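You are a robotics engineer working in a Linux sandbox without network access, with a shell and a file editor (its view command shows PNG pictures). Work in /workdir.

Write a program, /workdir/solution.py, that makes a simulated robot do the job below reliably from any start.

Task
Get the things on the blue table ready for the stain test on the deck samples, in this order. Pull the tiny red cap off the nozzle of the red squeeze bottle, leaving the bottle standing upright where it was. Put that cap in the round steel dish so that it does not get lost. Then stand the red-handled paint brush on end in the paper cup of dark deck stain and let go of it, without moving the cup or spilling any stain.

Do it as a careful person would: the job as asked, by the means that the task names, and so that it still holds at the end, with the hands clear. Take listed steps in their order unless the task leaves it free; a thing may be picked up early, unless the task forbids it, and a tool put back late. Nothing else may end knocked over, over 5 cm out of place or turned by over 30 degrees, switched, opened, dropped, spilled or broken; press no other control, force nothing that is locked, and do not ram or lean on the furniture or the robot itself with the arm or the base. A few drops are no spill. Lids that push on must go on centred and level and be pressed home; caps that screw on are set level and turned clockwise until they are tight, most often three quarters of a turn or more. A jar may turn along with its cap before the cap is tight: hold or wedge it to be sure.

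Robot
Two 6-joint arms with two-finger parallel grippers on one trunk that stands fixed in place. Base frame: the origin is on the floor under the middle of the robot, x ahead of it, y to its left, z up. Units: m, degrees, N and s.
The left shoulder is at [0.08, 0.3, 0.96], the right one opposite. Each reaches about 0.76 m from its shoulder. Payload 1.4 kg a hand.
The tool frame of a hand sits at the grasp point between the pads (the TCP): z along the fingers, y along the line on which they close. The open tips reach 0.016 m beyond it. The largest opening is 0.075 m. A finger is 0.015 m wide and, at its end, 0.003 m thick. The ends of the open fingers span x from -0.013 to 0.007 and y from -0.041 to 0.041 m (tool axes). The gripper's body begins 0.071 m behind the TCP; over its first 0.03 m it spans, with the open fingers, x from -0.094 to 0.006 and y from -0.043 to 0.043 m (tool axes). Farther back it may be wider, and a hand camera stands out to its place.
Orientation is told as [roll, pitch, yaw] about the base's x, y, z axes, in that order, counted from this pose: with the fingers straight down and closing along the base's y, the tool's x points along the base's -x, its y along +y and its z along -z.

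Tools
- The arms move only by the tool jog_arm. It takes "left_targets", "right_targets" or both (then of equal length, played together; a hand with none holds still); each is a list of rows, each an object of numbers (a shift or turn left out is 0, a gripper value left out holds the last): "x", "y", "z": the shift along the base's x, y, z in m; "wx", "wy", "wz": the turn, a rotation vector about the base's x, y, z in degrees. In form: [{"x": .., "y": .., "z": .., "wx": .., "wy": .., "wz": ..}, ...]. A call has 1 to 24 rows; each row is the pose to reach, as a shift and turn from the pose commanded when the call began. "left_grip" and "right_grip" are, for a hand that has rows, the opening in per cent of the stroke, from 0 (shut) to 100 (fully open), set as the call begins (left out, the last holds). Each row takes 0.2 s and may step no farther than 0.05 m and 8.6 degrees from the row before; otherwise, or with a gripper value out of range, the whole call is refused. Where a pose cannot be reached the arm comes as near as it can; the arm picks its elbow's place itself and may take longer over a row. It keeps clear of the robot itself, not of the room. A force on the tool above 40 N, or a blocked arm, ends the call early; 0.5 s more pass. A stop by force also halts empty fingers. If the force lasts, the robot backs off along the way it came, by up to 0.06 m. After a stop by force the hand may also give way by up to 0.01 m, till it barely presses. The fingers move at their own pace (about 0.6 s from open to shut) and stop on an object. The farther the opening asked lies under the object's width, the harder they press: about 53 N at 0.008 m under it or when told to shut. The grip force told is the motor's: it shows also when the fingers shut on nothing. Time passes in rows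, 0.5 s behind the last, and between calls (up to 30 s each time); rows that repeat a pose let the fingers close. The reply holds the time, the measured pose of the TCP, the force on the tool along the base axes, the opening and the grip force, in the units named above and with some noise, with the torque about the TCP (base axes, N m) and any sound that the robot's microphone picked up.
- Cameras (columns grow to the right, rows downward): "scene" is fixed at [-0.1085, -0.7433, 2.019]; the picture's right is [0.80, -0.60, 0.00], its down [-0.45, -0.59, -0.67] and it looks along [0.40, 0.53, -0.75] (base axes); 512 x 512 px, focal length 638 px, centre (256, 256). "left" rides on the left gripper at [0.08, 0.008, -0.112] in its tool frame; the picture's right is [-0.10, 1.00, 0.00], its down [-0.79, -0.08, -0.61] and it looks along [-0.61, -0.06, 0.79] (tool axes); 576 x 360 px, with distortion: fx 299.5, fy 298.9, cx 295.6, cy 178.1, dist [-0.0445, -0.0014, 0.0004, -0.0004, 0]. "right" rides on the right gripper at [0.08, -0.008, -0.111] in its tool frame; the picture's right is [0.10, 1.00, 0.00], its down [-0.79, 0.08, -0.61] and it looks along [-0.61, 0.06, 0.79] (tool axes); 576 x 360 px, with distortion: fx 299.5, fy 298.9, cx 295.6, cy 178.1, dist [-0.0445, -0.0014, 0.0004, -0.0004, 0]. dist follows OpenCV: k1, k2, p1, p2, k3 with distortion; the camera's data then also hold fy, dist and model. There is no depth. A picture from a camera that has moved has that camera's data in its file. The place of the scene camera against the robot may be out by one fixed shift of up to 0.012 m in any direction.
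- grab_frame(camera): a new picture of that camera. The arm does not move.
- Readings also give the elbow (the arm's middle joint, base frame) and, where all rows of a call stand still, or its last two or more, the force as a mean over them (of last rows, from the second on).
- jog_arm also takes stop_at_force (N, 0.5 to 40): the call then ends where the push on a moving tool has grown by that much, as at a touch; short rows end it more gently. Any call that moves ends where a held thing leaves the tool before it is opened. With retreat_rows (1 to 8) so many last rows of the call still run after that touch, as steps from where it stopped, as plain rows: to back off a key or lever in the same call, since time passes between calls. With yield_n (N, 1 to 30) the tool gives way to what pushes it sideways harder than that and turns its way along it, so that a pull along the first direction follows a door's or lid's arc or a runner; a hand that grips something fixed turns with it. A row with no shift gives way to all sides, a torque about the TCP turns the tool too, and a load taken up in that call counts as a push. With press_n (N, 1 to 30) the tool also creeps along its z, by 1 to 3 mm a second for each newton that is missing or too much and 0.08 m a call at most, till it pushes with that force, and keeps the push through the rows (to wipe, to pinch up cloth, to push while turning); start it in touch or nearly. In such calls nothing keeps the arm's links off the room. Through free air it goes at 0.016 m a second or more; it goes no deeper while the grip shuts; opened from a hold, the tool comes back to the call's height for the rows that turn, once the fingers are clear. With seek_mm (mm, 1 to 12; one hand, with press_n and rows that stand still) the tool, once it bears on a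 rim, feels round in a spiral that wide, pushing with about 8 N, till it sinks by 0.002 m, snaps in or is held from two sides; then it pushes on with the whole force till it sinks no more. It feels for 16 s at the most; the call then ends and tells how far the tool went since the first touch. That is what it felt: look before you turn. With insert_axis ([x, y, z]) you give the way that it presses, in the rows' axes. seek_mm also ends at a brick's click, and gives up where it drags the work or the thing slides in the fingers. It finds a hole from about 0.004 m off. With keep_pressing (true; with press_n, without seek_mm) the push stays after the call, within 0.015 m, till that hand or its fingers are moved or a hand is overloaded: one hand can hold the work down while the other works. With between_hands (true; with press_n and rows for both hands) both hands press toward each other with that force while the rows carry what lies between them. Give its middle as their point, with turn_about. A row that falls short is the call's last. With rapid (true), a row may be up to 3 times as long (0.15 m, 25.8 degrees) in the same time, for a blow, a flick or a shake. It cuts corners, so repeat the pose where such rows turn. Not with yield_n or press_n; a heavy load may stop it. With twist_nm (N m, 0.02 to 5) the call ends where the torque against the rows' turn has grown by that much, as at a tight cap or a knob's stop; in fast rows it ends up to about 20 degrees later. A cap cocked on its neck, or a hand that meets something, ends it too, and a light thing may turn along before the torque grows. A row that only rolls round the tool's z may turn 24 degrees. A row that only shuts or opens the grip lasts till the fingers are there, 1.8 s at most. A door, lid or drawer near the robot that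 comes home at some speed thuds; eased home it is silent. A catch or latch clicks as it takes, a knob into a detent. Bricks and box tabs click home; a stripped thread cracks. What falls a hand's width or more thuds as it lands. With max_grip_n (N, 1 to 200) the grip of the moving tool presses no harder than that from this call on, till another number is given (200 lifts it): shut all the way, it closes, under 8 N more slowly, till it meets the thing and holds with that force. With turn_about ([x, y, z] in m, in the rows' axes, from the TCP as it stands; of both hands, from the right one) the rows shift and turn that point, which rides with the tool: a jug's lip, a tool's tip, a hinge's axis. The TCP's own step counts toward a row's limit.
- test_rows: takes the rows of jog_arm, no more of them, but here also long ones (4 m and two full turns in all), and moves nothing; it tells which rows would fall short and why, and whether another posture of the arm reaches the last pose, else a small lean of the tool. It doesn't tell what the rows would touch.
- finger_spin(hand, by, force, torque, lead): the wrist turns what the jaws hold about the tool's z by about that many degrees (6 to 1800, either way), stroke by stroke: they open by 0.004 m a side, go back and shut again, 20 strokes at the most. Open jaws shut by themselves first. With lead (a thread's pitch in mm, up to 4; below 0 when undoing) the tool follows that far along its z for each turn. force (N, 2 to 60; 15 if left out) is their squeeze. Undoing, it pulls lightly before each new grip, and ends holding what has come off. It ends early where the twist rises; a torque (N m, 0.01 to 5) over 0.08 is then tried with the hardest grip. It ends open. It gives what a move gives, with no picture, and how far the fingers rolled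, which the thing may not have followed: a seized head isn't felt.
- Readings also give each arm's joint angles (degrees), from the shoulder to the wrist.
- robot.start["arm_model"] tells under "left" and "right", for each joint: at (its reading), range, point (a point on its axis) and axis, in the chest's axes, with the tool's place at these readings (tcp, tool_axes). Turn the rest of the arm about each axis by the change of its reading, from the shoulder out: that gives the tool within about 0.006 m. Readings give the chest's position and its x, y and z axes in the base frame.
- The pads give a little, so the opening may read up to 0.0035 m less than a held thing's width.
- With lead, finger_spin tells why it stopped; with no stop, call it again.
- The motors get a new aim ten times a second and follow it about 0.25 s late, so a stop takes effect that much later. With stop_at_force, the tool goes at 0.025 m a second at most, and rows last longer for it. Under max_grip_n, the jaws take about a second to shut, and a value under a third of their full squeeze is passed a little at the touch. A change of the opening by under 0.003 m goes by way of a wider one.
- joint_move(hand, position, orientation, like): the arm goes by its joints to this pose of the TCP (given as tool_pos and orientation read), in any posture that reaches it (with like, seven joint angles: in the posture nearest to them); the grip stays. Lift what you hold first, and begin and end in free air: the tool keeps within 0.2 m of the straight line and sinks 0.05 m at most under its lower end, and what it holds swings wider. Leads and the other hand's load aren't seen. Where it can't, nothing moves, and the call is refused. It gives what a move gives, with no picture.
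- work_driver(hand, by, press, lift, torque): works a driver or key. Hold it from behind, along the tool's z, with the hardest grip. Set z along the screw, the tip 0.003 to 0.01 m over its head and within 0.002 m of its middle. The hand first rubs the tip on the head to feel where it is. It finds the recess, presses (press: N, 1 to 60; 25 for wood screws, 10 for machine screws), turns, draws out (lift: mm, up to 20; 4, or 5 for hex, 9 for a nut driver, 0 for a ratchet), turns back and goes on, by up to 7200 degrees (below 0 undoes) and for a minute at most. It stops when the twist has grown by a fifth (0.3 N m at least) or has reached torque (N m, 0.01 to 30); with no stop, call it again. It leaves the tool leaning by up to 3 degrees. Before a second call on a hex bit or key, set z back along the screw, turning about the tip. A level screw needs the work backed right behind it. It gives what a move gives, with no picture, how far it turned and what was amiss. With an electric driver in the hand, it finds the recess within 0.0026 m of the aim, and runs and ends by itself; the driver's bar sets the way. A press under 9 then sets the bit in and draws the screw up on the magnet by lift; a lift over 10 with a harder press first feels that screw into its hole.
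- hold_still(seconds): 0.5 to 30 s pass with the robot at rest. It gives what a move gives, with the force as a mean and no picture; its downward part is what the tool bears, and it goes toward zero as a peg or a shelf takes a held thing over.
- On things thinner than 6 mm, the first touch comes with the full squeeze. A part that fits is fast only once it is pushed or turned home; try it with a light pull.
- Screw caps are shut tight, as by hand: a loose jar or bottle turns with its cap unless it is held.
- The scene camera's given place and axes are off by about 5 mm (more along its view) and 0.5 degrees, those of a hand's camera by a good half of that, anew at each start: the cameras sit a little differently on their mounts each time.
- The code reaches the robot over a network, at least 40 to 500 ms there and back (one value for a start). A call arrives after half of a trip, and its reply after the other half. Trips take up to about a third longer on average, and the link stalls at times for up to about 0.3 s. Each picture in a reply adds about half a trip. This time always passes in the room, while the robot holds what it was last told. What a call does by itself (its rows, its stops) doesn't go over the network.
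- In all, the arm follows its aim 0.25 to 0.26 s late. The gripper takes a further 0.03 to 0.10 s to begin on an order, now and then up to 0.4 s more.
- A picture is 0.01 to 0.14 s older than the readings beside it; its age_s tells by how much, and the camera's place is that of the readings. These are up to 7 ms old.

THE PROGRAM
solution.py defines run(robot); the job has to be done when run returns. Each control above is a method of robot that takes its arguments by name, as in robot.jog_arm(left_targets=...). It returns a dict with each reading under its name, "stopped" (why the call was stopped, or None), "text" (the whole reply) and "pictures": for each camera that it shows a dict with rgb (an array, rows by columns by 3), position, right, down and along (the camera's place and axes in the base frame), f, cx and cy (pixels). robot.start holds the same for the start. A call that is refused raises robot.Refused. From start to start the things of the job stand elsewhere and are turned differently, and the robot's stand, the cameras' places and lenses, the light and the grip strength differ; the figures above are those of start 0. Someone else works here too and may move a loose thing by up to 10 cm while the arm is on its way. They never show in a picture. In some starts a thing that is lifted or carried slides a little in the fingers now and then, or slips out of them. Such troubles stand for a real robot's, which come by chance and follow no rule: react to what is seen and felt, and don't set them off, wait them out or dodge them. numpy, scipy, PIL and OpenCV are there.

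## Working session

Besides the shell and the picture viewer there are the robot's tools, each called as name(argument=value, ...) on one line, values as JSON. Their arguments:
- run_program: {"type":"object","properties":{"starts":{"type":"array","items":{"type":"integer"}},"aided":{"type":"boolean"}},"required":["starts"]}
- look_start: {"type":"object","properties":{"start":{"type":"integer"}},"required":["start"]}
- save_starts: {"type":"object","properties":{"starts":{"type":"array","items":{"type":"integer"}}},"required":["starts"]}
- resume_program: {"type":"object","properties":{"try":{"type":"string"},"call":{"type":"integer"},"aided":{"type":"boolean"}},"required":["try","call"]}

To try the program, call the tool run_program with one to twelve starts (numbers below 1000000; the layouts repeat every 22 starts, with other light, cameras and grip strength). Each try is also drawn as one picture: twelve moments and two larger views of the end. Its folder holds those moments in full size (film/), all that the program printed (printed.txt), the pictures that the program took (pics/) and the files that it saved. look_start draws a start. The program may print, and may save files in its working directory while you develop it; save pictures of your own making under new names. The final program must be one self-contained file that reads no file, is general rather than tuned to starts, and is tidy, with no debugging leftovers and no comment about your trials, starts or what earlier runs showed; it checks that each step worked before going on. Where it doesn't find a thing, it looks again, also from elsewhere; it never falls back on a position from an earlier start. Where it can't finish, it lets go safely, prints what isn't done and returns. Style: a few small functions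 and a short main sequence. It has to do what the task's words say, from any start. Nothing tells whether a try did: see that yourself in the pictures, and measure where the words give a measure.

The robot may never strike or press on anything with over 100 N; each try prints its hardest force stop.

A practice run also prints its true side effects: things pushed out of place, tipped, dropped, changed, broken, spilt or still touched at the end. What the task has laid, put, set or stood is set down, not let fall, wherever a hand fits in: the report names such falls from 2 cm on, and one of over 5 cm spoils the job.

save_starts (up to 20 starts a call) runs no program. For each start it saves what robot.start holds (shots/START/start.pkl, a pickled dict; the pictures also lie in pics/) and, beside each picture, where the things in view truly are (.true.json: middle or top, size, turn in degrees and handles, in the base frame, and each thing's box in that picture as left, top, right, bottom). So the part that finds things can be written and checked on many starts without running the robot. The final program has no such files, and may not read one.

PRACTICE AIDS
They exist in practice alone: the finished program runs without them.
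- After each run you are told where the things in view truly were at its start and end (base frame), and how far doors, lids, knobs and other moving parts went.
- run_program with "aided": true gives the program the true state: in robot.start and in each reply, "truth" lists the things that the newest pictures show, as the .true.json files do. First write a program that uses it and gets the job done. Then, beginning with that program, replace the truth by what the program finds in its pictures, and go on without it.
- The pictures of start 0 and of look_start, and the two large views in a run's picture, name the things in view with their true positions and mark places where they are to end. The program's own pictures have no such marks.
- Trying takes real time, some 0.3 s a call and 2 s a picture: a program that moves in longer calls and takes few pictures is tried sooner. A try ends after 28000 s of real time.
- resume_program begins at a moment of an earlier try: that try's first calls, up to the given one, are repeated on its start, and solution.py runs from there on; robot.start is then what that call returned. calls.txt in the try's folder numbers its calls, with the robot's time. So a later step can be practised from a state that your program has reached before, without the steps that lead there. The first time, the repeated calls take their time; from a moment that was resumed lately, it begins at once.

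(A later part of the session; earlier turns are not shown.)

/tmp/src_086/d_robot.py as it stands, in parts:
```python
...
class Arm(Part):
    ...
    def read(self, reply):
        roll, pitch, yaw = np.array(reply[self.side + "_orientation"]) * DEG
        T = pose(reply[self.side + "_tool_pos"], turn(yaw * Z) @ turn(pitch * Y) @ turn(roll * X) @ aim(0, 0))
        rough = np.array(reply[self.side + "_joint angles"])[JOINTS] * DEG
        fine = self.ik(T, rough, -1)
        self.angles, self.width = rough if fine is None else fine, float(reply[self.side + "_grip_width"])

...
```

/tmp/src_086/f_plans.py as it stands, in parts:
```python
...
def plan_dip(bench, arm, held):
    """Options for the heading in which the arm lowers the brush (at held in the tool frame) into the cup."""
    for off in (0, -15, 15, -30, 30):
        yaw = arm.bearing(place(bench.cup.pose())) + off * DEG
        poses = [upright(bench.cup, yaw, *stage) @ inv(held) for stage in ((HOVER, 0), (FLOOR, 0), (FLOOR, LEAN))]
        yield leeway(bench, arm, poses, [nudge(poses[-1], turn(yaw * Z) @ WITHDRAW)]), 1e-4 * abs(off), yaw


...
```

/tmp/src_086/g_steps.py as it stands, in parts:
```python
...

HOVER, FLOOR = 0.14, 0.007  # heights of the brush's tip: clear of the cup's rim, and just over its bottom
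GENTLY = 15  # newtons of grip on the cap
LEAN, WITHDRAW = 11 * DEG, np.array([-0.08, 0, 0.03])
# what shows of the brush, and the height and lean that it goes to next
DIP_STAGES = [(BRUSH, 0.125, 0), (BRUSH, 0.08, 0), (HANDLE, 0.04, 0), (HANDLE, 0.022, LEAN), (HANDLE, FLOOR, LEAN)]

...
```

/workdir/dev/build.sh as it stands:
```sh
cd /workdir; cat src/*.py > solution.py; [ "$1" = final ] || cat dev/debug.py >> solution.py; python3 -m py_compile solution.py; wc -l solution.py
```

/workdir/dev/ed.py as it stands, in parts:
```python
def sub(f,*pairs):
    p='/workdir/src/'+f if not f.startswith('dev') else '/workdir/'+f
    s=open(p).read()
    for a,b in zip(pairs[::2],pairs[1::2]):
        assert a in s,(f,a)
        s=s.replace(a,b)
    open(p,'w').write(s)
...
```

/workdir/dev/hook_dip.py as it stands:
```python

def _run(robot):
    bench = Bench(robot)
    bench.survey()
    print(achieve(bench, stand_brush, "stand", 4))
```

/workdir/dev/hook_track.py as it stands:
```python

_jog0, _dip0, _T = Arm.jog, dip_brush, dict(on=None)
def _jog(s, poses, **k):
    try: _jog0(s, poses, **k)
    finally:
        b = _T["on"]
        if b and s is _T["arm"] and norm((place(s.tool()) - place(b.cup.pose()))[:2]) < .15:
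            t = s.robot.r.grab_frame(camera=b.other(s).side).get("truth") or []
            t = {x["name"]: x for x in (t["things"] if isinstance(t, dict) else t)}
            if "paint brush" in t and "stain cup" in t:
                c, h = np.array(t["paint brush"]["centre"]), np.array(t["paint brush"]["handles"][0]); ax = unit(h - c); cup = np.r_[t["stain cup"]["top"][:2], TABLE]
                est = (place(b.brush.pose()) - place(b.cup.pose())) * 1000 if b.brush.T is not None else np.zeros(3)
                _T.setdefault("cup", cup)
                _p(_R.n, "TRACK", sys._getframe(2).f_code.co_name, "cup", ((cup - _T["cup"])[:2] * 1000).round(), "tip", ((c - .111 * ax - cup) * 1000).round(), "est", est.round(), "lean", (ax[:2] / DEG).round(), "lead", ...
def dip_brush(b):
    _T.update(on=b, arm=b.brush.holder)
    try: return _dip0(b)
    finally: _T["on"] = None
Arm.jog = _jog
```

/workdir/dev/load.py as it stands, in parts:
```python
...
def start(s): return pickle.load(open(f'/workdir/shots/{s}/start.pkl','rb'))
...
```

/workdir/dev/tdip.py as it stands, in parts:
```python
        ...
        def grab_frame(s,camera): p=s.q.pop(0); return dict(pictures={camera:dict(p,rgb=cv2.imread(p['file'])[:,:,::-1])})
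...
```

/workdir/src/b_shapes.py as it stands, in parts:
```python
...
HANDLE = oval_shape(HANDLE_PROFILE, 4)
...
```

resume_program(try="086_start205", call=107, aided=true)

```text
start 205: the program ran to its end; ended at 134 s after 1 calls; force stops 0; side effects: stain brush is still touched; picture: runs/088_start205/film.png
truly, at the start (base frame, m): red squeeze bottle middle [0.698, 0.028, 1.006], turned 141.0 degrees; nozzle cap middle [0.698, 0.028, 1.119], turned 141.0 degrees; steel parts dish middle [0.392, 0.229, 0.921], turned 80.0 degrees; paint brush middle [0.468, -0.124, 0.908], turned -33.0 degrees; cup of deck stain middle [0.565, -0.3, 0.956], turned 87.0 degrees
truly, at the end (base frame, m): red squeeze bottle middle [0.698, 0.028, 1.006], turned 141.0 degrees; steel parts dish middle [0.392, 0.229, 0.921], turned 80.0 degrees; paint brush middle [0.584, -0.299, 1.027], turned -176.0 degrees; stain cup top [0.565, -0.3, 0.905], turned 87.0 degrees; cup of deck stain middle [0.565, -0.3, 0.956], turned 87.0 degrees; treated pine sample middle [0.877, -0.258, 0.988], turned -90.0 degrees; pine plank middle [0.882, -0.267, 0.957], turned -90.0 degrees; composite deck sample middle [0.877, -0.404, 0.988], turned -91.0 degrees; pine plank middle [0.881, -0.268, 0.919], turned -90.0 degrees; plastic deck sample middle [0.877, -0.112, 0.988], turned -89.0 degrees; stain remover spray trigger middle [1.015, -0.404, 1.08], turned to -0.0 degrees (shut 0.0, open 20.0)
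truly, parts that move: stain remover spray trigger turns from 0 (shut) to 20 (open) degrees: -0 at the start, -0 to -0 on the way, -0 at the end
cup [0.565, -0.3, 0.905] tip [ 0.565 -0.299  0.918] lean [10.  0.] [0.5841, -0.2981, 1.0695] 0.0244
```

resume_program(try="086_start205", call=108, aided=true)

```text
start 205: the program ran to its end; ended at 135 s after 1 calls; force stops 0; side effects: stain brush is still touched; picture: runs/089_start205/film.png
truly, at the start (base frame, m): red squeeze bottle middle [0.698, 0.028, 1.006], turned 141.0 degrees; nozzle cap middle [0.698, 0.028, 1.119], turned 141.0 degrees; steel parts dish middle [0.392, 0.229, 0.921], turned 80.0 degrees; paint brush middle [0.468, -0.124, 0.908], turned -33.0 degrees; cup of deck stain middle [0.565, -0.3, 0.956], turned 87.0 degrees
truly, at the end (base frame, m): red squeeze bottle middle [0.698, 0.028, 1.006], turned 141.0 degrees; steel parts dish middle [0.392, 0.229, 0.921], turned 80.0 degrees; paint brush middle [0.587, -0.299, 1.019], turned -178.0 degrees; stain cup top [0.565, -0.3, 0.905], turned 87.0 degrees; cup of deck stain middle [0.565, -0.3, 0.956], turned 87.0 degrees; treated pine sample middle [0.877, -0.258, 0.988], turned -90.0 degrees; pine plank middle [0.882, -0.267, 0.957], turned -90.0 degrees; composite deck sample middle [0.877, -0.404, 0.988], turned -91.0 degrees; pine plank middle [0.881, -0.268, 0.919], turned -90.0 degrees; plastic deck sample middle [0.877, -0.112, 0.988], turned -89.0 degrees; stain remover spray trigger middle [1.015, -0.404, 1.08], turned to -0.0 degrees (shut 0.0, open 20.0)
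truly, parts that move: stain remover spray trigger turns from 0 (shut) to 20 (open) degrees: -0 at the start, -0 to -0 on the way, -0 at the end
cup [0.565, -0.3, 0.905] tip [ 0.568 -0.299  0.91 ] lean [10.  0.] [0.5871, -0.2988, 1.0609] 0.024
```

resume_program(try="086_start205", call=109, aided=true)

```text
start 205: the program ran to its end; ended at 136 s after 1 calls; force stops 0; side effects: stain brush is still touched; picture: runs/090_start205/film.png
truly, at the start (base frame, m): red squeeze bottle middle [0.698, 0.028, 1.006], turned 141.0 degrees; nozzle cap middle [0.698, 0.028, 1.119], turned 141.0 degrees; steel parts dish middle [0.392, 0.229, 0.921], turned 80.0 degrees; paint brush middle [0.468, -0.124, 0.908], turned -33.0 degrees; cup of deck stain middle [0.565, -0.3, 0.956], turned 87.0 degrees
truly, at the end (base frame, m): red squeeze bottle middle [0.698, 0.028, 1.006], turned 141.0 degrees; steel parts dish middle [0.392, 0.229, 0.921], turned 80.0 degrees; paint brush middle [0.586, -0.299, 1.015], turned -178.0 degrees; stain cup top [0.565, -0.3, 0.905], turned 87.0 degrees; cup of deck stain middle [0.565, -0.3, 0.956], turned 87.0 degrees; treated pine sample middle [0.877, -0.258, 0.988], turned -90.0 degrees; pine plank middle [0.882, -0.267, 0.957], turned -90.0 degrees; composite deck sample middle [0.877, -0.404, 0.988], turned -91.0 degrees; pine plank middle [0.881, -0.268, 0.919], turned -90.0 degrees; plastic deck sample middle [0.877, -0.112, 0.988], turned -89.0 degrees; stain remover spray trigger middle [1.015, -0.404, 1.08], turned to -0.0 degrees (shut 0.0, open 20.0)
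truly, parts that move: stain remover spray trigger turns from 0 (shut) to 20 (open) degrees: -0 at the start, -0 to -0 on the way, -0 at the end
cup [0.565, -0.3, 0.905] tip [ 0.566 -0.299  0.906] lean [11.  0.] [0.5868, -0.2986, 1.0572] 0.024
```

```bash
cd /workdir; sh dev/build.sh final; md5sum solution.py
```

```text
1254 solution.py
a7bbdc4b0f20476c11bb8ee8d2c2adb9  solution.py
```

```bash
cd /workdir; cat > solution.py <<'E'
import numpy as np
def run(robot):
    t = robot.grab_frame(camera="left")["truth"]; robot.grab_frame(camera="scene")
    t = {x["name"]: x for x in (t["things"] if isinstance(t, dict) else t)}
    c, h = np.array(t["paint brush"]["centre"]), np.array(t["paint brush"]["handles"][0]); ax = (h - c) / np.linalg.norm(h - c)
    print("cup", t["stain cup"]["top"], "tip", (c - .111 * ax).round(3), "lean", np.degrees(ax[:2]).round(), robot.start["right_tool_pos"], robot.start["right_orientation"], robot.start["right_grip_width"])
E
```

```text
(no output)
```

resume_program(try="086_start205", call=110, aided=true)

```text
start 205: the program ran to its end; ended at 138 s after 2 calls; force stops 0; side effects: none; picture: runs/091_start205/film.png
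truly, at the start (base frame, m): red squeeze bottle middle [0.698, 0.028, 1.006], turned 141.0 degrees; nozzle cap middle [0.698, 0.028, 1.119], turned 141.0 degrees; steel parts dish middle [0.392, 0.229, 0.921], turned 80.0 degrees; paint brush middle [0.468, -0.124, 0.908], turned -33.0 degrees; cup of deck stain middle [0.565, -0.3, 0.956], turned 87.0 degrees
truly, at the end (base frame, m): red squeeze bottle middle [0.698, 0.028, 1.006], turned 141.0 degrees; steel parts dish middle [0.392, 0.229, 0.921], turned 80.0 degrees; paint brush middle [0.586, -0.302, 1.009], turned 179.0 degrees; stain cup top [0.556, -0.301, 0.905], turned 88.0 degrees; cup of deck stain middle [0.556, -0.301, 0.956], turned 88.0 degrees; treated pine sample middle [0.877, -0.258, 0.988], turned -90.0 degrees; pine plank middle [0.882, -0.267, 0.957], turned -90.0 degrees; composite deck sample middle [0.877, -0.404, 0.988], turned -91.0 degrees; pine plank middle [0.881, -0.268, 0.919], turned -90.0 degrees; plastic deck sample middle [0.877, -0.112, 0.988], turned -89.0 degrees; stain remover spray trigger middle [1.015, -0.404, 1.08], turned to -0.0 degrees (shut 0.0, open 20.0)
truly, parts that move: stain remover spray trigger turns from 0 (shut) to 20 (open) degrees: -0 at the start, -0 to -0 on the way, -0 at the end
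cup [0.556, -0.301, 0.905] tip [ 0.545 -0.3    0.906] lean [21. -1.] [0.587, -0.2982, 1.0564] [-1.9, -69.2, -1.2] 0.0746
```

resume_program(try="086_start205", call=111, aided=true)

```text
start 205: the program ran to its end; ended at 140 s after 2 calls; force stops 0; side effects: none; picture: runs/092_start205/film.png
truly, at the start (base frame, m): red squeeze bottle middle [0.698, 0.028, 1.006], turned 141.0 degrees; nozzle cap middle [0.698, 0.028, 1.119], turned 141.0 degrees; steel parts dish middle [0.392, 0.229, 0.921], turned 80.0 degrees; paint brush middle [0.468, -0.124, 0.908], turned -33.0 degrees; cup of deck stain middle [0.565, -0.3, 0.956], turned 87.0 degrees
truly, at the end (base frame, m): red squeeze bottle middle [0.698, 0.028, 1.006], turned 141.0 degrees; steel parts dish middle [0.392, 0.229, 0.921], turned 80.0 degrees; paint brush middle [0.586, -0.302, 1.009], turned 179.0 degrees; stain cup top [0.556, -0.301, 0.905], turned 88.0 degrees; cup of deck stain middle [0.556, -0.301, 0.956], turned 88.0 degrees; treated pine sample middle [0.877, -0.258, 0.988], turned -90.0 degrees; composite deck sample middle [0.877, -0.404, 0.988], turned -91.0 degrees; pine plank middle [0.882, -0.267, 0.957], turned -90.0 degrees; pine plank middle [0.881, -0.268, 0.919], turned -90.0 degrees; plastic deck sample middle [0.877, -0.112, 0.988], turned -89.0 degrees
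truly, parts that move: stain remover spray trigger turns from 0 (shut) to 20 (open) degrees: -0 at the start, -0 to -0 on the way, -0 at the end
cup [0.556, -0.301, 0.905] tip [ 0.545 -0.3    0.906] lean [21. -1.] [0.5117, -0.2967, 1.087] [-2.0, -69.7, -0.8] 0.0742
```

```bash
cd /workdir; sh dev/build.sh final; md5sum solution.py
```

```text
1254 solution.py
a7bbdc4b0f20476c11bb8ee8d2c2adb9  solution.py
```

```bash
cd /workdir; cat > /tmp/v/rel_head.py <<'E'
import numpy as np
def show(robot, tag, r=None):
    t = robot.grab_frame(camera="left")["truth"]
    t = {x["name"]: x for x in (t["things"] if isinstance(t, dict) else t)}
    c, h = np.array(t["paint brush"]["centre"]), np.array(t["paint brush"]["handles"][0]); ax = (h - c) / np.linalg.norm(h - c)
    print(tag, "cup", t["stain cup"]["top"], "tip", (c - .111 * ax).round(3), "lean", np.degrees(ax[:2]).round(), r and (r["right_tool_pos"], r["right_grip_width"], r["right_grip_force"], r.get("heard")))
E
cp /tmp/v/rel_head.py solution.py; cat >> solution.py <<'E'
def run(robot):
    show(robot, "held", robot.hold_still(seconds=2))
    show(robot, "open", robot.jog_arm(right_targets=[{"x": 0}] * 4, right_grip=100, max_grip_n=200))
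E
```

```text
(no output)
```

resume_program(try="086_start205", call=109, aided=true)

```text
start 205: the program ran to its end; ended at 141 s after 4 calls; force stops 0; side effects: none; picture: runs/093_start205/film.png
truly, at the start (base frame, m): red squeeze bottle middle [0.698, 0.028, 1.006], turned 141.0 degrees; nozzle cap middle [0.698, 0.028, 1.119], turned 141.0 degrees; steel parts dish middle [0.392, 0.229, 0.921], turned 80.0 degrees; paint brush middle [0.468, -0.124, 0.908], turned -33.0 degrees; cup of deck stain middle [0.565, -0.3, 0.956], turned 87.0 degrees
truly, at the end (base frame, m): red squeeze bottle middle [0.698, 0.028, 1.006], turned 141.0 degrees; steel parts dish middle [0.392, 0.229, 0.921], turned 80.0 degrees; paint brush middle [0.595, -0.301, 1.009], turned 178.0 degrees; stain cup top [0.565, -0.3, 0.905], turned 87.0 degrees; cup of deck stain middle [0.565, -0.3, 0.956], turned 87.0 degrees; treated pine sample middle [0.877, -0.258, 0.988], turned -90.0 degrees; pine plank middle [0.882, -0.267, 0.957], turned -90.0 degrees; composite deck sample middle [0.877, -0.404, 0.988], turned -91.0 degrees; pine plank middle [0.881, -0.268, 0.919], turned -90.0 degrees; plastic deck sample middle [0.877, -0.112, 0.988], turned -89.0 degrees; stain remover spray trigger middle [1.015, -0.404, 1.08], turned to -0.0 degrees (shut 0.0, open 20.0)
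truly, parts that move: stain remover spray trigger turns from 0 (shut) to 20 (open) degrees: -0 at the start, -0 to -0 on the way, -0 at the end
held cup [0.565, -0.3, 0.905] tip [ 0.565 -0.299  0.906] lean [11.  0.] ([0.5868, -0.2986, 1.0569], 0.024, 50.1, None)
open cup [0.565, -0.3, 0.905] tip [ 0.554 -0.299  0.906] lean [21. -1.] ([0.5868, -0.2983, 1.0567], 0.0748, 0.0, None)
```

```bash
cd /workdir; cp /tmp/v/rel_head.py solution.py; cat >> solution.py <<'E'
def run(robot):
    for g in (27, 32, 37, 45, 100):
        show(robot, f"open {g}", robot.jog_arm(right_targets=[{"x": 0}] * 2, right_grip=g, max_grip_n=200))
E
```

```text
(no output)
```

resume_program(try="086_start205", call=109, aided=true)

```text
start 205: the program ran to its end; ended at 142 s after 10 calls; force stops 0; side effects: none; picture: runs/094_start205/film.png
truly, at the start (base frame, m): red squeeze bottle middle [0.698, 0.028, 1.006], turned 141.0 degrees; nozzle cap middle [0.698, 0.028, 1.119], turned 141.0 degrees; steel parts dish middle [0.392, 0.229, 0.921], turned 80.0 degrees; paint brush middle [0.468, -0.124, 0.908], turned -33.0 degrees; cup of deck stain middle [0.565, -0.3, 0.956], turned 87.0 degrees
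truly, at the end (base frame, m): red squeeze bottle middle [0.698, 0.028, 1.006], turned 141.0 degrees; steel parts dish middle [0.392, 0.229, 0.921], turned 80.0 degrees; paint brush middle [0.595, -0.301, 1.009], turned 179.0 degrees; stain cup top [0.565, -0.3, 0.905], turned 87.0 degrees; cup of deck stain middle [0.565, -0.3, 0.956], turned 87.0 degrees; treated pine sample middle [0.877, -0.258, 0.988], turned -90.0 degrees; pine plank middle [0.882, -0.267, 0.957], turned -90.0 degrees; composite deck sample middle [0.877, -0.404, 0.988], turned -91.0 degrees; pine plank middle [0.881, -0.268, 0.919], turned -90.0 degrees; plastic deck sample middle [0.877, -0.112, 0.988], turned -89.0 degrees; stain remover spray trigger middle [1.015, -0.404, 1.08], turned to -0.0 degrees (shut 0.0, open 20.0)
truly, parts that move: stain remover spray trigger turns from 0 (shut) to 20 (open) degrees: -0 at the start, -0 to -0 on the way, -0 at the end
open 27 cup [0.565, -0.3, 0.905] tip [ 0.565 -0.299  0.906] lean [11.  0.] ([0.5868, -0.2986, 1.057], 0.024, 50.0, None)
open 32 cup [0.565, -0.3, 0.905] tip [ 0.565 -0.299  0.906] lean [11.  0.] ([0.5868, -0.2986, 1.0569], 0.024, 50.2, None)
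open 37 cup [0.565, -0.3, 0.905] tip [ 0.555 -0.301  0.905] lean [21.  0.] ([0.5868, -0.2985, 1.0568], 0.0272, 0.1, None)
open 45 cup [0.565, -0.3, 0.905] tip [ 0.555 -0.301  0.905] lean [21.  0.] ([0.5868, -0.2984, 1.0567], 0.0335, 0.0, None)
open 100 cup [0.565, -0.3, 0.905] tip [ 0.555 -0.301  0.905] lean [21.  0.] ([0.5869, -0.2983, 1.0567], 0.0748, 0.1, None)
```

```bash
cd /workdir; sh dev/build.sh final; md5sum solution.py
```

```text
1254 solution.py
a7bbdc4b0f20476c11bb8ee8d2c2adb9  solution.py
```

```bash
cd /workdir; cp /tmp/v/rel_head.py solution.py; cat >> solution.py <<'E'
def run(robot):
    show(robot, "open", robot.jog_arm(right_targets=[{"x": 0}] * 4, right_grip=100, max_grip_n=200))
E
```

```text
(no output)
```

resume_program(try="086_start205", call=109, aided=true)

```text
start 205: the program ran to its end; ended at 138 s after 2 calls; force stops 0; side effects: none; picture: runs/095_start205/film.png
truly, at the start (base frame, m): red squeeze bottle middle [0.698, 0.028, 1.006], turned 141.0 degrees; nozzle cap middle [0.698, 0.028, 1.119], turned 141.0 degrees; steel parts dish middle [0.392, 0.229, 0.921], turned 80.0 degrees; paint brush middle [0.468, -0.124, 0.908], turned -33.0 degrees; cup of deck stain middle [0.565, -0.3, 0.956], turned 87.0 degrees
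truly, at the end (base frame, m): red squeeze bottle middle [0.698, 0.028, 1.006], turned 141.0 degrees; steel parts dish middle [0.392, 0.229, 0.921], turned 80.0 degrees; paint brush middle [0.586, -0.302, 1.009], turned 179.0 degrees; stain cup top [0.556, -0.301, 0.905], turned 88.0 degrees; cup of deck stain middle [0.556, -0.301, 0.956], turned 88.0 degrees; treated pine sample middle [0.877, -0.258, 0.988], turned -90.0 degrees; pine plank middle [0.882, -0.267, 0.957], turned -90.0 degrees; composite deck sample middle [0.877, -0.404, 0.988], turned -91.0 degrees; pine plank middle [0.881, -0.268, 0.919], turned -90.0 degrees; plastic deck sample middle [0.877, -0.112, 0.988], turned -89.0 degrees; stain remover spray trigger middle [1.015, -0.404, 1.08], turned to -0.0 degrees (shut 0.0, open 20.0)
truly, parts that move: stain remover spray trigger turns from 0 (shut) to 20 (open) degrees: -0 at the start, -0 to -0 on the way, -0 at the end
open cup [0.556, -0.301, 0.905] tip [ 0.545 -0.3    0.906] lean [21. -1.] ([0.5871, -0.2983, 1.0566], 0.0746, 0.0, None)
```

```bash
cd /workdir; cp /tmp/v/rel_head.py solution.py; cat >> solution.py <<'E'
def run(robot):
    show(robot, "open", robot.jog_arm(right_targets=[{"x": 0}] * 4, right_grip=45, max_grip_n=200))
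E
```

```text
(no output)
```

resume_program(try="086_start205", call=109, aided=true)

```text
start 205: the program ran to its end; ended at 137 s after 2 calls; force stops 0; side effects: none; picture: runs/096_start205/film.png
truly, at the start (base frame, m): red squeeze bottle middle [0.698, 0.028, 1.006], turned 141.0 degrees; nozzle cap middle [0.698, 0.028, 1.119], turned 141.0 degrees; steel parts dish middle [0.392, 0.229, 0.921], turned 80.0 degrees; paint brush middle [0.468, -0.124, 0.908], turned -33.0 degrees; cup of deck stain middle [0.565, -0.3, 0.956], turned 87.0 degrees
truly, at the end (base frame, m): red squeeze bottle middle [0.698, 0.028, 1.006], turned 141.0 degrees; steel parts dish middle [0.392, 0.229, 0.921], turned 80.0 degrees; paint brush middle [0.586, -0.302, 1.009], turned 179.0 degrees; stain cup top [0.556, -0.301, 0.905], turned 88.0 degrees; cup of deck stain middle [0.556, -0.301, 0.956], turned 88.0 degrees; treated pine sample middle [0.877, -0.258, 0.988], turned -90.0 degrees; pine plank middle [0.882, -0.267, 0.957], turned -90.0 degrees; composite deck sample middle [0.877, -0.404, 0.988], turned -91.0 degrees; pine plank middle [0.881, -0.268, 0.919], turned -90.0 degrees; plastic deck sample middle [0.877, -0.112, 0.988], turned -89.0 degrees; stain remover spray trigger middle [1.015, -0.404, 1.08], turned to -0.0 degrees (shut 0.0, open 20.0)
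truly, parts that move: stain remover spray trigger turns from 0 (shut) to 20 (open) degrees: -0 at the start, -0 to -0 on the way, -0 at the end
open cup [0.556, -0.301, 0.905] tip [ 0.545 -0.302  0.906] lean [21.  0.] ([0.587, -0.2985, 1.0572], 0.0334, 0.1, None)
```

```bash
cd /workdir; sh dev/build.sh final; md5sum solution.py
```

```text
1254 solution.py
a7bbdc4b0f20476c11bb8ee8d2c2adb9  solution.py
```

```bash
cd /workdir; cp /tmp/v/rel_head.py solution.py; cat >> solution.py <<'E'
def run(robot):
    r = robot.jog_arm(right_targets=[{"x": 0}]); print(r["clock"], r["right_tool_pos"])
    show(robot, "open", robot.jog_arm(right_targets=[{"x": 0}] * 4, right_grip=100, max_grip_n=200))
E
```

```text
(no output)
```

resume_program(try="086_start205", call=108, aided=true)

```text
start 205: the program ran to its end; ended at 138 s after 3 calls; force stops 0; side effects: none; picture: runs/097_start205/film.png
truly, at the start (base frame, m): red squeeze bottle middle [0.698, 0.028, 1.006], turned 141.0 degrees; nozzle cap middle [0.698, 0.028, 1.119], turned 141.0 degrees; steel parts dish middle [0.392, 0.229, 0.921], turned 80.0 degrees; paint brush middle [0.468, -0.124, 0.908], turned -33.0 degrees; cup of deck stain middle [0.565, -0.3, 0.956], turned 87.0 degrees
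truly, at the end (base frame, m): red squeeze bottle middle [0.698, 0.028, 1.006], turned 141.0 degrees; steel parts dish middle [0.392, 0.229, 0.921], turned 80.0 degrees; paint brush middle [0.595, -0.301, 1.009], turned 178.0 degrees; stain cup top [0.565, -0.3, 0.905], turned 87.0 degrees; cup of deck stain middle [0.565, -0.3, 0.956], turned 87.0 degrees; treated pine sample middle [0.877, -0.258, 0.988], turned -90.0 degrees; pine plank middle [0.882, -0.267, 0.957], turned -90.0 degrees; composite deck sample middle [0.877, -0.404, 0.988], turned -91.0 degrees; pine plank middle [0.881, -0.268, 0.919], turned -90.0 degrees; plastic deck sample middle [0.877, -0.112, 0.988], turned -89.0 degrees; stain remover spray trigger middle [1.015, -0.404, 1.08], turned to -0.0 degrees (shut 0.0, open 20.0)
truly, parts that move: stain remover spray trigger turns from 0 (shut) to 20 (open) degrees: -0 at the start, -0 to -0 on the way, -0 at the end
135.8 [0.5871, -0.2983, 1.0607]
open cup [0.565, -0.3, 0.905] tip [ 0.555 -0.299  0.905] lean [21. -1.] ([0.5875, -0.2985, 1.0598], 0.0748, 0.0, None)
```

```bash
cd /workdir; sh dev/build.sh final; md5sum solution.py
```

```text
1254 solution.py
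a7bbdc4b0f20476c11bb8ee8d2c2adb9  solution.py
```

```bash
cd /workdir; python3 - <<'E'
exec(open('dev/ed.py').read())
sub('g_steps.py',"HOVER, FLOOR = 0.14, 0.007  # heights of the brush's tip: clear of the cup's rim, and just over its bottom",
"# heights of the brush's tip: clear of the cup's rim, let go of (pressed down it would kick the cup), and at rest\nHOVER, LOW, FLOOR = 0.14, 0.013, 0.007",
"(HANDLE, 0.022, LEAN), (HANDLE, FLOOR, LEAN)]","(HANDLE, 0.025, LEAN), (HANDLE, LOW, LEAN)]")
sub('f_plans.py',"((HOVER, 0), (FLOOR, 0), (FLOOR, LEAN))","((HOVER, 0), (LOW, 0), (LOW, LEAN))")
E
grep -n "FLOOR\|LOW" src/*.py | grep -v DISH; sh dev/build.sh; cat dev/hook_dip.py dev/hook_track.py >> solution.py; python3 -m py_compile solution.py
```

```text
src/f_plans.py:90:        poses = [upright(bench.cup, yaw, *stage) @ inv(held) for stage in ((HOVER, 0), (LOW, 0), (LOW, LEAN))]
src/g_steps.py:4:HOVER, LOW, FLOOR = 0.14, 0.013, 0.007
src/g_steps.py:8:DIP_STAGES = [(BRUSH, 0.125, 0), (BRUSH, 0.08, 0), (HANDLE, 0.04, 0), (HANDLE, 0.025, LEAN), (HANDLE, LOW, LEAN)]
src/g_steps.py:242:    leans = [upright(bench.cup, yaw * DEG, FLOOR, lean * DEG) for yaw in range(0, 360, 15) for lean in (4, 14, 19, 24)]
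1318 solution.py
```

run_program(starts=[205,186,171,188,154,161,184,189], aided=true)

```text
start 205: the program ran to its end; ended at 99 s after 89 calls; force stops 0; side effects: none; picture: runs/098_start205/film.png
truly, at the start (base frame, m): red squeeze bottle middle [0.698, 0.028, 1.006], turned 141.0 degrees; nozzle cap middle [0.698, 0.028, 1.119], turned 141.0 degrees; steel parts dish middle [0.392, 0.229, 0.921], turned 80.0 degrees; paint brush middle [0.468, -0.124, 0.908], turned -33.0 degrees; cup of deck stain middle [0.565, -0.3, 0.956], turned 87.0 degrees
truly, at the end (base frame, m): red squeeze bottle middle [0.698, 0.028, 1.006], turned 141.0 degrees; nozzle cap middle [0.698, 0.028, 1.119], turned 141.0 degrees; steel parts dish middle [0.392, 0.229, 0.921], turned 80.0 degrees; paint brush middle [0.588, -0.303, 1.009], turned 175.0 degrees; stain cup top [0.558, -0.3, 0.905], turned 86.0 degrees; cup of deck stain middle [0.558, -0.3, 0.956], turned 86.0 degrees
truly, parts that move: stain remover spray trigger turns from 0 (shut) to 20 (open) degrees: -0 at the start, -0 to -0 on the way, -0 at the end
True

start 186: the program ran to its end; ended at 92 s after 85 calls; force stops 0; side effects: none; picture: runs/098_start186/film.png
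truly, at the start (base frame, m): red squeeze bottle middle [0.704, 0.296, 1.006], turned -103.0 degrees; nozzle cap middle [0.704, 0.296, 1.119], turned -103.0 degrees; steel parts dish middle [0.525, 0.231, 0.921], turned 172.0 degrees; paint brush middle [0.377, -0.138, 0.908], turned 105.0 degrees; stain cup top [0.578, -0.197, 0.905], turned -7.0 degrees; cup of deck stain middle [0.578, -0.197, 0.956], turned -7.0 degrees
truly, at the end (base frame, m): red squeeze bottle middle [0.704, 0.296, 1.006], turned -103.0 degrees; nozzle cap middle [0.704, 0.296, 1.119], turned -103.0 degrees; steel parts dish middle [0.525, 0.231, 0.921], turned 172.0 degrees; paint brush middle [0.608, -0.194, 1.009], turned -173.0 degrees; stain cup top [0.578, -0.197, 0.905], turned -7.0 degrees; cup of deck stain middle [0.578, -0.197, 0.956], turned -7.0 degrees
True

start 171: the program ran to its end; ended at 120 s after 101 calls; force stops 0; side effects: none; picture: runs/098_start171/film.png
truly, at the start (base frame, m): red squeeze bottle middle [0.659, 0.153, 1.006], turned 84.0 degrees; nozzle cap middle [0.659, 0.153, 1.119], turned 84.0 degrees; steel parts dish middle [0.484, 0.243, 0.921], turned 171.0 degrees; paint brush middle [0.363, -0.18, 0.908], turned 73.0 degrees; cup of deck stain middle [0.598, -0.227, 0.956], turned -161.0 degrees
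truly, at the end (base frame, m): red squeeze bottle middle [0.659, 0.153, 1.006], turned 84.0 degrees; nozzle cap middle [0.659, 0.153, 1.119], turned 84.0 degrees; steel parts dish middle [0.484, 0.243, 0.921], turned 171.0 degrees; paint brush middle [0.628, -0.226, 1.009], turned -178.0 degrees; stain cup top [0.598, -0.227, 0.905], turned -161.0 degrees; cup of deck stain middle [0.598, -0.227, 0.956], turned -161.0 degrees
truly, parts that move: stain remover spray trigger turns from 0 (shut) to 20 (open) degrees: -0 at the start, -0 to -0 on the way, -0 at the end
at call 28: Could not yet stand: the brush has been moved.
True

start 188: the program ran to its end; ended at 114 s after 94 calls; force stops 0; side effects: none; picture: runs/098_start188/film.png
truly, at the start (base frame, m): red squeeze bottle middle [0.654, 0.133, 1.006], turned -92.0 degrees; steel parts dish middle [0.455, 0.199, 0.921], turned -87.0 degrees; paint brush middle [0.43, -0.055, 0.908], turned 110.0 degrees; cup of deck stain middle [0.686, -0.322, 0.956], turned -122.0 degrees
truly, at the end (base frame, m): red squeeze bottle middle [0.654, 0.133, 1.006], turned -92.0 degrees; steel parts dish middle [0.455, 0.199, 0.921], turned -87.0 degrees; paint brush middle [0.715, -0.323, 1.01], turned 179.0 degrees; stain cup top [0.686, -0.322, 0.905], turned -122.0 degrees; cup of deck stain middle [0.686, -0.322, 0.956], turned -122.0 degrees
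truly, parts that move: stain remover spray trigger turns from 0 (shut) to 20 (open) degrees: -0 at the start, -0 to -0 on the way, -0 at the end
True

start 154: the program ran to its end; ended at 108 s after 98 calls; force stops 0; side effects: none; picture: runs/098_start154/film.png
truly, at the start (base frame, m): red squeeze bottle middle [0.727, 0.015, 1.006], turned -180.0 degrees; nozzle cap middle [0.727, 0.015, 1.119], turned -180.0 degrees; steel parts dish middle [0.454, 0.183, 0.921], turned 121.0 degrees; paint brush middle [0.442, -0.085, 0.908], turned -28.0 degrees; stain cup top [0.634, -0.24, 0.905], turned 45.0 degrees
truly, at the end (base frame, m): red squeeze bottle middle [0.727, 0.015, 1.006], turned -180.0 degrees; nozzle cap middle [0.727, 0.015, 1.119], turned -180.0 degrees; steel parts dish middle [0.454, 0.183, 0.921], turned 121.0 degrees; paint brush middle [0.664, -0.238, 1.009], turned -177.0 degrees; stain cup top [0.634, -0.24, 0.905], turned 45.0 degrees; cup of deck stain middle [0.634, -0.24, 0.956], turned 45.0 degrees
truly, parts that move: stain remover spray trigger turns from 0 (shut) to 20 (open) degrees: -0 at the start, -0 to -0 on the way, -0 at the end
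True

start 161: the program ran to its end; ended at 110 s after 94 calls; force stops 0; side effects: none; picture: runs/098_start161/film.png
truly, at the start (base frame, m): red squeeze bottle middle [0.698, 0.028, 1.006], turned 141.0 degrees; nozzle cap middle [0.698, 0.028, 1.119], turned 141.0 degrees; steel parts dish middle [0.392, 0.229, 0.921], turned 80.0 degrees; paint brush middle [0.468, -0.124, 0.908], turned -33.0 degrees; cup of deck stain middle [0.565, -0.3, 0.956], turned 87.0 degrees
truly, at the end (base frame, m): red squeeze bottle middle [0.698, 0.028, 1.006], turned 141.0 degrees; nozzle cap middle [0.698, 0.028, 1.119], turned 141.0 degrees; steel parts dish middle [0.392, 0.229, 0.921], turned 80.0 degrees; paint brush middle [0.595, -0.302, 1.009], turned 176.0 degrees; stain cup top [0.565, -0.3, 0.905], turned 87.0 degrees; cup of deck stain middle [0.565, -0.3, 0.956], turned 87.0 degrees
truly, parts that move: stain remover spray trigger turns from 0 (shut) to 20 (open) degrees: -0 at the start, -0 to -0 on the way, -0 at the end
True

start 184: the program ran to its end; ended at 154 s after 113 calls; force stops 0; side effects: none; picture: runs/098_start184/film.png
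truly, at the start (base frame, m): red squeeze bottle middle [0.679, 0.071, 1.006], turned -134.0 degrees; nozzle cap middle [0.679, 0.071, 1.119], turned -134.0 degrees; steel parts dish middle [0.433, 0.167, 0.921], turned -10.0 degrees; paint brush middle [0.494, -0.077, 0.908], turned -151.0 degrees; cup of deck stain middle [0.56, -0.338, 0.956], turned 126.0 degrees
truly, at the end (base frame, m): red squeeze bottle middle [0.679, 0.071, 1.006], turned -134.0 degrees; nozzle cap middle [0.679, 0.071, 1.119], turned -134.0 degrees; steel parts dish middle [0.433, 0.167, 0.921], turned -10.0 degrees; paint brush middle [0.588, -0.345, 1.009], turned 167.0 degrees; stain cup top [0.559, -0.338, 0.905], turned 126.0 degrees; cup of deck stain middle [0.559, -0.338, 0.956], turned 126.0 degrees
True

start 189: the program ran to its end; ended at 138 s after 101 calls; force stops 0; side effects: none; picture: runs/098_start189/film.png
truly, at the start (base frame, m): red squeeze bottle middle [0.649, 0.181, 1.006], turned 60.0 degrees; nozzle cap middle [0.649, 0.181, 1.119], turned 60.0 degrees; steel parts dish middle [0.469, 0.203, 0.921], turned 161.0 degrees; paint brush middle [0.351, -0.191, 0.908], turned -85.0 degrees; stain cup top [0.505, -0.269, 0.905], turned 36.0 degrees; cup of deck stain middle [0.505, -0.269, 0.956], turned 36.0 degrees
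truly, at the end (base frame, m): red squeeze bottle middle [0.649, 0.181, 1.006], turned 60.0 degrees; nozzle cap middle [0.649, 0.181, 1.119], turned 60.0 degrees; steel parts dish middle [0.469, 0.203, 0.921], turned 161.0 degrees; paint brush middle [0.525, -0.267, 1.01], turned -178.0 degrees; stain cup top [0.496, -0.268, 0.905], turned 35.0 degrees; cup of deck stain middle [0.496, -0.268, 0.956], turned 35.0 degrees
at call 28: Could not yet stand: the brush has been moved.
True
```

```bash
cd /workdir; sh dev/build.sh final; awk 'length>120' solution.py; for d in runs/098_*; do echo $d; grep TRACK $d/trace.txt | grep -B1 "TRACK grip" | cut -c1-110; done
```

```text
1255 solution.py
runs/098_start154
73 TRACK relax cup [0. 0.] tip [ 4.  1. 10.] est [ 4.  2. 15.] lean [10.  1.] lead [-1. -1. -1.]
74 TRACK grip cup [0. 0.] tip [-9.  0.  5.] est [ 4.  2. 15.] lean [20.  1.] lead [-3. -1. -5.]
runs/098_start161
71 TRACK settle cup [0. 0.] tip [ 2. -1. 10.] est [ 0.  1. 14.] lean [11.  0.] lead [-1. -0. -8.]
72 TRACK grip cup [0. 0.] tip [-10.  -0.   5.] est [ 0.  1. 14.] lean [21. -1.] lead [ -3.   1. -10.]
runs/098_start171
79 TRACK relax cup [0. 0.] tip [-0. -1. 10.] est [ 2.  0. 14.] lean [12.  2.] lead [-1. -0. -2.]
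80 TRACK grip cup [0. 0.] tip [-8. -1.  5.] est [ 2.  0. 14.] lean [19.  1.] lead [-2. -0. -4.]
runs/098_start184
96 TRACK settle cup [0. 0.] tip [-1. -2. 11.] est [ 1.  1. 14.] lean [12.  0.] lead [-1.  2. -5.]
97 TRACK grip cup [-1.  0.] tip [-11.   2.   6.] est [ 1.  1. 14.] lean [20. -4.] lead [-1.  2. -5.]
runs/098_start186
66 TRACK relax cup [0. 0.] tip [ 8.  1. 11.] est [ 2.  2. 15.] lean [9. 2.] lead [-0. -2. -2.]
67 TRACK grip cup [0. 0.] tip [-10.  -2.   5.] est [ 2.  2. 15.] lean [20.  3.] lead [-1. -1. -4.]
runs/098_start188
73 TRACK relax cup [0. 0.] tip [ 3. -1. 15.] est [ 5. -2. 16.] lean [10. -1.] lead [-2.  2. -5.]
74 TRACK grip cup [0. 0.] tip [-11.  -1.   6.] est [ 5. -2. 16.] lean [21.  0.] lead [-4.  2. -8.]
runs/098_start189
79 TRACK settle cup [0. 0.] tip [ 0. -4.  9.] est [-0. -1. 12.] lean [11.  1.] lead [-0.  3. -9.]
80 TRACK grip cup [-9.  1.] tip [-11.   1.   6.] est [-0. -1. 12.] lean [21.  0.] lead [ -1.   2. -10.]
runs/098_start205
69 TRACK relax cup [0. 0.] tip [ 3. -2. 57.] est [ 5. -0. 60.] lean [10.  0.] lead [ -1.   0. -48.]
70 TRACK grip cup [-7.  0.] tip [-10.   0.   5.] est [ 5. -0. 60.] lean [20. -2.] lead [ -2.  -0. -53.]
```

```bash
cd /workdir; grep -n "dip_brush\|TRACK" runs/098_start205/trace.txt | sed 's/stand_brush\///; s/array//g' | cut -c1-200 | tail -42; echo; grep -n "dip_brush\|TRACK" runs/098_start189/trace.txt | sed 's/stand_brush\///; s/array//g' | cut -c1-200 | tail -14
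```

```text
24:37 dip_brush/dip_brush/refresh/locate ['bottle'] [[1.0]] d [[0.0, -0.0, 0.0]]
25:37 dip_brush/dip_brush/refresh/locate ['dish'] [[0.93]] d [[0.0, -0.1, 0.0]]
26:37 dip_brush/dip_brush/refresh/locate ['cup'] [[1.0]] d [[0.0, 0.0, 0.0]]
27:40 dip_brush/dip_brush left grip 0.075 0.075 0.0
28:44 dip_brush/dip_brush/watch/locate ['cup'] [[0.91], [0.93]] d [[-0.1, 0.1, 0.0]] [-1.7 -0.4  2.   1.3 -2.5  0.1]
29:45 dip_brush/dip_brush/locate ['brush'] [[0.71], [0.93], [0.89]] d [[-1.7, -4.9, 3.6]] [ 1.1 -0.5  0.   0.5  1.9  0.5] (([-1.4,  0.2,  0.6]), ([-1.5, -0.1, -0.2]))
30:46 TRACK move cup [0. 0.] tip [  1.  -3. 113.] est [  1.  -3. 117.] lean [0. 0.] lead [-4.  3.  9.]
31:47 TRACK settle cup [0. 0.] tip [ -1.  -1. 118.] est [ -0.  -0. 122.] lean [0. 0.] lead [-4.  4. 12.]
32:48 TRACK settle cup [0. 0.] tip [  1.   0. 121.] est [  0.   2. 125.] lean [-1.  0.] lead [-5.  2. 12.]
33:48 dip_brush/dip_brush right calls 3 miss [ 0.5  1.8 -0. ] [0.2 0.  0.4] F [2.3, -0.5, 0.0] t 76.4 w 0.0242
34:50 dip_brush/dip_brush/watch/locate ['cup'] [[0.9], [0.92]] d [[-0.1, 0.1, 0.0]]
35:51 dip_brush/dip_brush/locate ['brush'] [[0.74], [0.95], [0.89]] d [[-0.5, -2.0, -1.2]] [ 0.9 -0.6  0.2  0.5  2.   0.4] (([-1.6,  0.1,  1.2]), ([-2.8, -0.2, -0.3]))
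36:52 TRACK move cup [0. 0.] tip [-0. -2. 82.] est [ 1. -1. 85.] lean [-1.  1.] lead [-5.  2.  8.]
37:53 TRACK settle cup [0. 0.] tip [-1. -1. 78.] est [-1.  0. 81.] lean [-1.  1.] lead [-3.  1.  8.]
38:53 dip_brush/dip_brush right calls 2 miss [-1.2  0.8  0.6] [-0.2 -0.1 -0.3] F [3.3, -0.7, 1.4] t 79.9 w 0.0242
39:55 dip_brush/dip_brush/watch/locate ['cup'] [[0.8], [0.92]] d [[0.1, 0.0, 0.0]]
40:56 dip_brush/dip_brush/locate ['brush'] [[0.55], [0.99], [0.9]] d [[-0.7, 0.2, 0.3]] [ 0.9 -0.9  0.5  0.7  2.   0.5] (([-2.6,  0. ,  2.7]), ([-2.8, -0.5, -0.4]))
41:57 !! dip_brush/dip_brush/move/move/follow/jog {'right hand out of reach, approached as far as the arm can': 'row 2 (row 2: the arm would meet the other arm; short by 0.004 m and 0.0 degrees)'}
42:57 TRACK move cup [0. 0.] tip [-1. -1. 70.] est [-1.  0. 73.] lean [-1.  1.] lead [ -1.  -0. -25.]
43:58 !! dip_brush/dip_brush/move/move/settle/settle/follow/jog {'right hand out of reach, approached as far as the arm can': 'row 1 (row 1: the arm would meet the other arm; short by 0.01 m and 1.0 d
44:58 TRACK settle cup [0. 0.] tip [-1. -1. 70.] est [-1.  0. 73.] lean [-1.  1.] lead [  0.  -1. -55.]
45:58 dip_brush/dip_brush right calls 2 miss [-2.3  0.9 33.2] [-0.2 -0.5 -0.3] F [4.1, -0.4, 1.0] t 82.7 w 0.0242
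46:60 dip_brush/dip_brush/watch/locate ['cup'] [[0.8], [0.99]] d [[0.1, -0.0, 0.0]]
47:61 dip_brush/dip_brush/locate ['brush'] [[0.55], [1.0], [0.9]] d [[-0.4, 0.6, 0.1]] [ 1.  -1.   0.6  0.7  1.9  0.5] (([-2.7,  0.1,  3. ]), ([-3. , -0.5, -0.4]))
48:62 TRACK move cup [0. 0.] tip [ 2.  3. 24.] est [ 1.  1. 28.] lean [9. 0.] lead [  2.  -2. -58.]
49:63 TRACK settle cup [0. 0.] tip [-0.  2. 23.] est [-0.  1. 26.] lean [10.  0.] lead [  3.  -2. -60.]
50:63 dip_brush/dip_brush right calls 2 miss [-1.  -0.   1.3] [ 0.2 -0.4 -0. ] F [-3.6, 1.6, -1.7] t 86.7 w 0.0243
51:65 dip_brush/dip_brush/watch/locate ['cup'] [[0.92], [0.92]] d [[0.1, -0.0, 0.0]]
52:66 dip_brush/dip_brush/locate ['brush'] [[0.58], [0.98], [0.94]] d [[0.6, 1.6, -0.2]] [ 1.1 -1.   0.7  0.5  1.9  0.5] (([-2.7, -0. ,  3. ]), ([-2.8, -0.5, -0.5]))
53:67 TRACK move cup [0. 0.] tip [ 3.  1. 16.] est [ 3.  1. 19.] lean [10.  0.] lead [  0.  -3. -66.]
54:68 TRACK settle cup [0. 0.] tip [-1.  0.  9.] est [-0.  0. 13.] lean [11.  0.] lead [  0.  -3. -65.]
55:68 dip_brush/dip_brush right calls 2 miss [ 0.6 -0.2 -0.4] [ 0.1  0.3 -0.1] F [-0.2, 0.3, 0.7] t 89.5 w 0.0243
56:69 TRACK relax cup [0. 0.] tip [ 3. -2. 57.] est [ 5. -0. 60.] lean [10.  0.] lead [ -1.   0. -48.]
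57:69 dip_brush/dip_brush/let_go relax lead [  0.3  -2.5 -64.8] [-0.1  3.3  0.4] moved [ 1.1 -0.1 47.8]
58:70 TRACK grip cup [-7.  0.] tip [-10.   0.   5.] est [ 5. -0. 60.] lean [20. -2.] lead [ -2.  -0. -53.]
59:70 dip_brush/dip_brush/let_go right grip 0.075 0.075 0.0
60:71 TRACK move cup [-7.  0.] tip [-10.   0.   5.] est [0. 0. 0.] lean [20. -2.] lead [ -3.   0. -67.]
61:71 dip_brush/dip_brush right calls 1 miss [ 1.9 -0.  13.3] [ 0.  -1.7  0.2] F [2.8, -0.3, 2.9] t 95.2 w 0.075
62:74 dip_brush/dip_brush/watch/locate ['cup'] [[0.86], [1.0]] d [[-7.6, -0.4, 0.0]] [-1.7 -0.1  1.9  1.1 -2.5 -0.1]

65:73 TRACK settle cup [0. 0.] tip [-3. -1. 20.] est [-1. -0. 23.] lean [12.  0.] lead [ 0.  1. -3.]
66:74 TRACK settle cup [0. 0.] tip [-3. -1. 21.] est [-0.  0. 24.] lean [12.  0.] lead [ 0.  1. -2.]
67:74 dip_brush/dip_brush right calls 3 miss [ 0.2  0.4 -1.1] [ 0.   0.2 -0.1] F [-4.0, -0.1, -3.1] t 124.2 w 0.0248
68:76 dip_brush/dip_brush/watch/locate ['cup'] [[0.91], [0.97]] d [[0.0, 0.0, 0.0]]
69:77 dip_brush/dip_brush/locate ['brush'] [[0.63], [0.83], [0.88]] d [[-1.1, -1.6, 0.9]] [-0.1 -0.1  1.8  3.4  0.5 -3.4] (([-0.7, -2.7,  4.1]), ([ 2.2, -0.9, -0.5]))
70:78 TRACK move cup [0. 0.] tip [ 1. -1. 18.] est [ 2.  0. 21.] lean [11.  0.] lead [ -0.   1. -10.]
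71:79 TRACK settle cup [0. 0.] tip [ 0. -4.  9.] est [-0. -1. 12.] lean [11.  1.] lead [-0.  3. -9.]
72:79 dip_brush/dip_brush right calls 2 miss [-0.2 -1.5 -0.6] [ 0.2 -0.1 -0.3] F [-4.0, 0.6, -2.2] t 128.5 w 0.0248
73:79 dip_brush/dip_brush/let_go relax lead [-0.   2.8 -9.2] [-0.4  1.2  0.1] moved [0. 0. 0.]
74:80 TRACK grip cup [-9.  1.] tip [-11.   1.   6.] est [-0. -1. 12.] lean [21.  0.] lead [ -1.   2. -10.]
75:80 dip_brush/dip_brush/let_go right grip 0.075 0.0746 0.0
76:81 TRACK move cup [-9.  1.] tip [-11.   1.   6.] est [0. 0. 0.] lean [21.  0.] lead [ -4.   1. -11.]
77:81 dip_brush/dip_brush right calls 1 miss [4.  1.2 0.9] [ 0.  -0.4 -0. ] F [3.4, 0.1, 1.7] t 133.3 w 0.0746
78:84 dip_brush/dip_brush/watch/locate ['cup'] [[0.86], [0.98]] d [[-9.1, 1.0, 0.0]] [ 1.2  0.5  0.4  1.9  0.5 -1.7]
```

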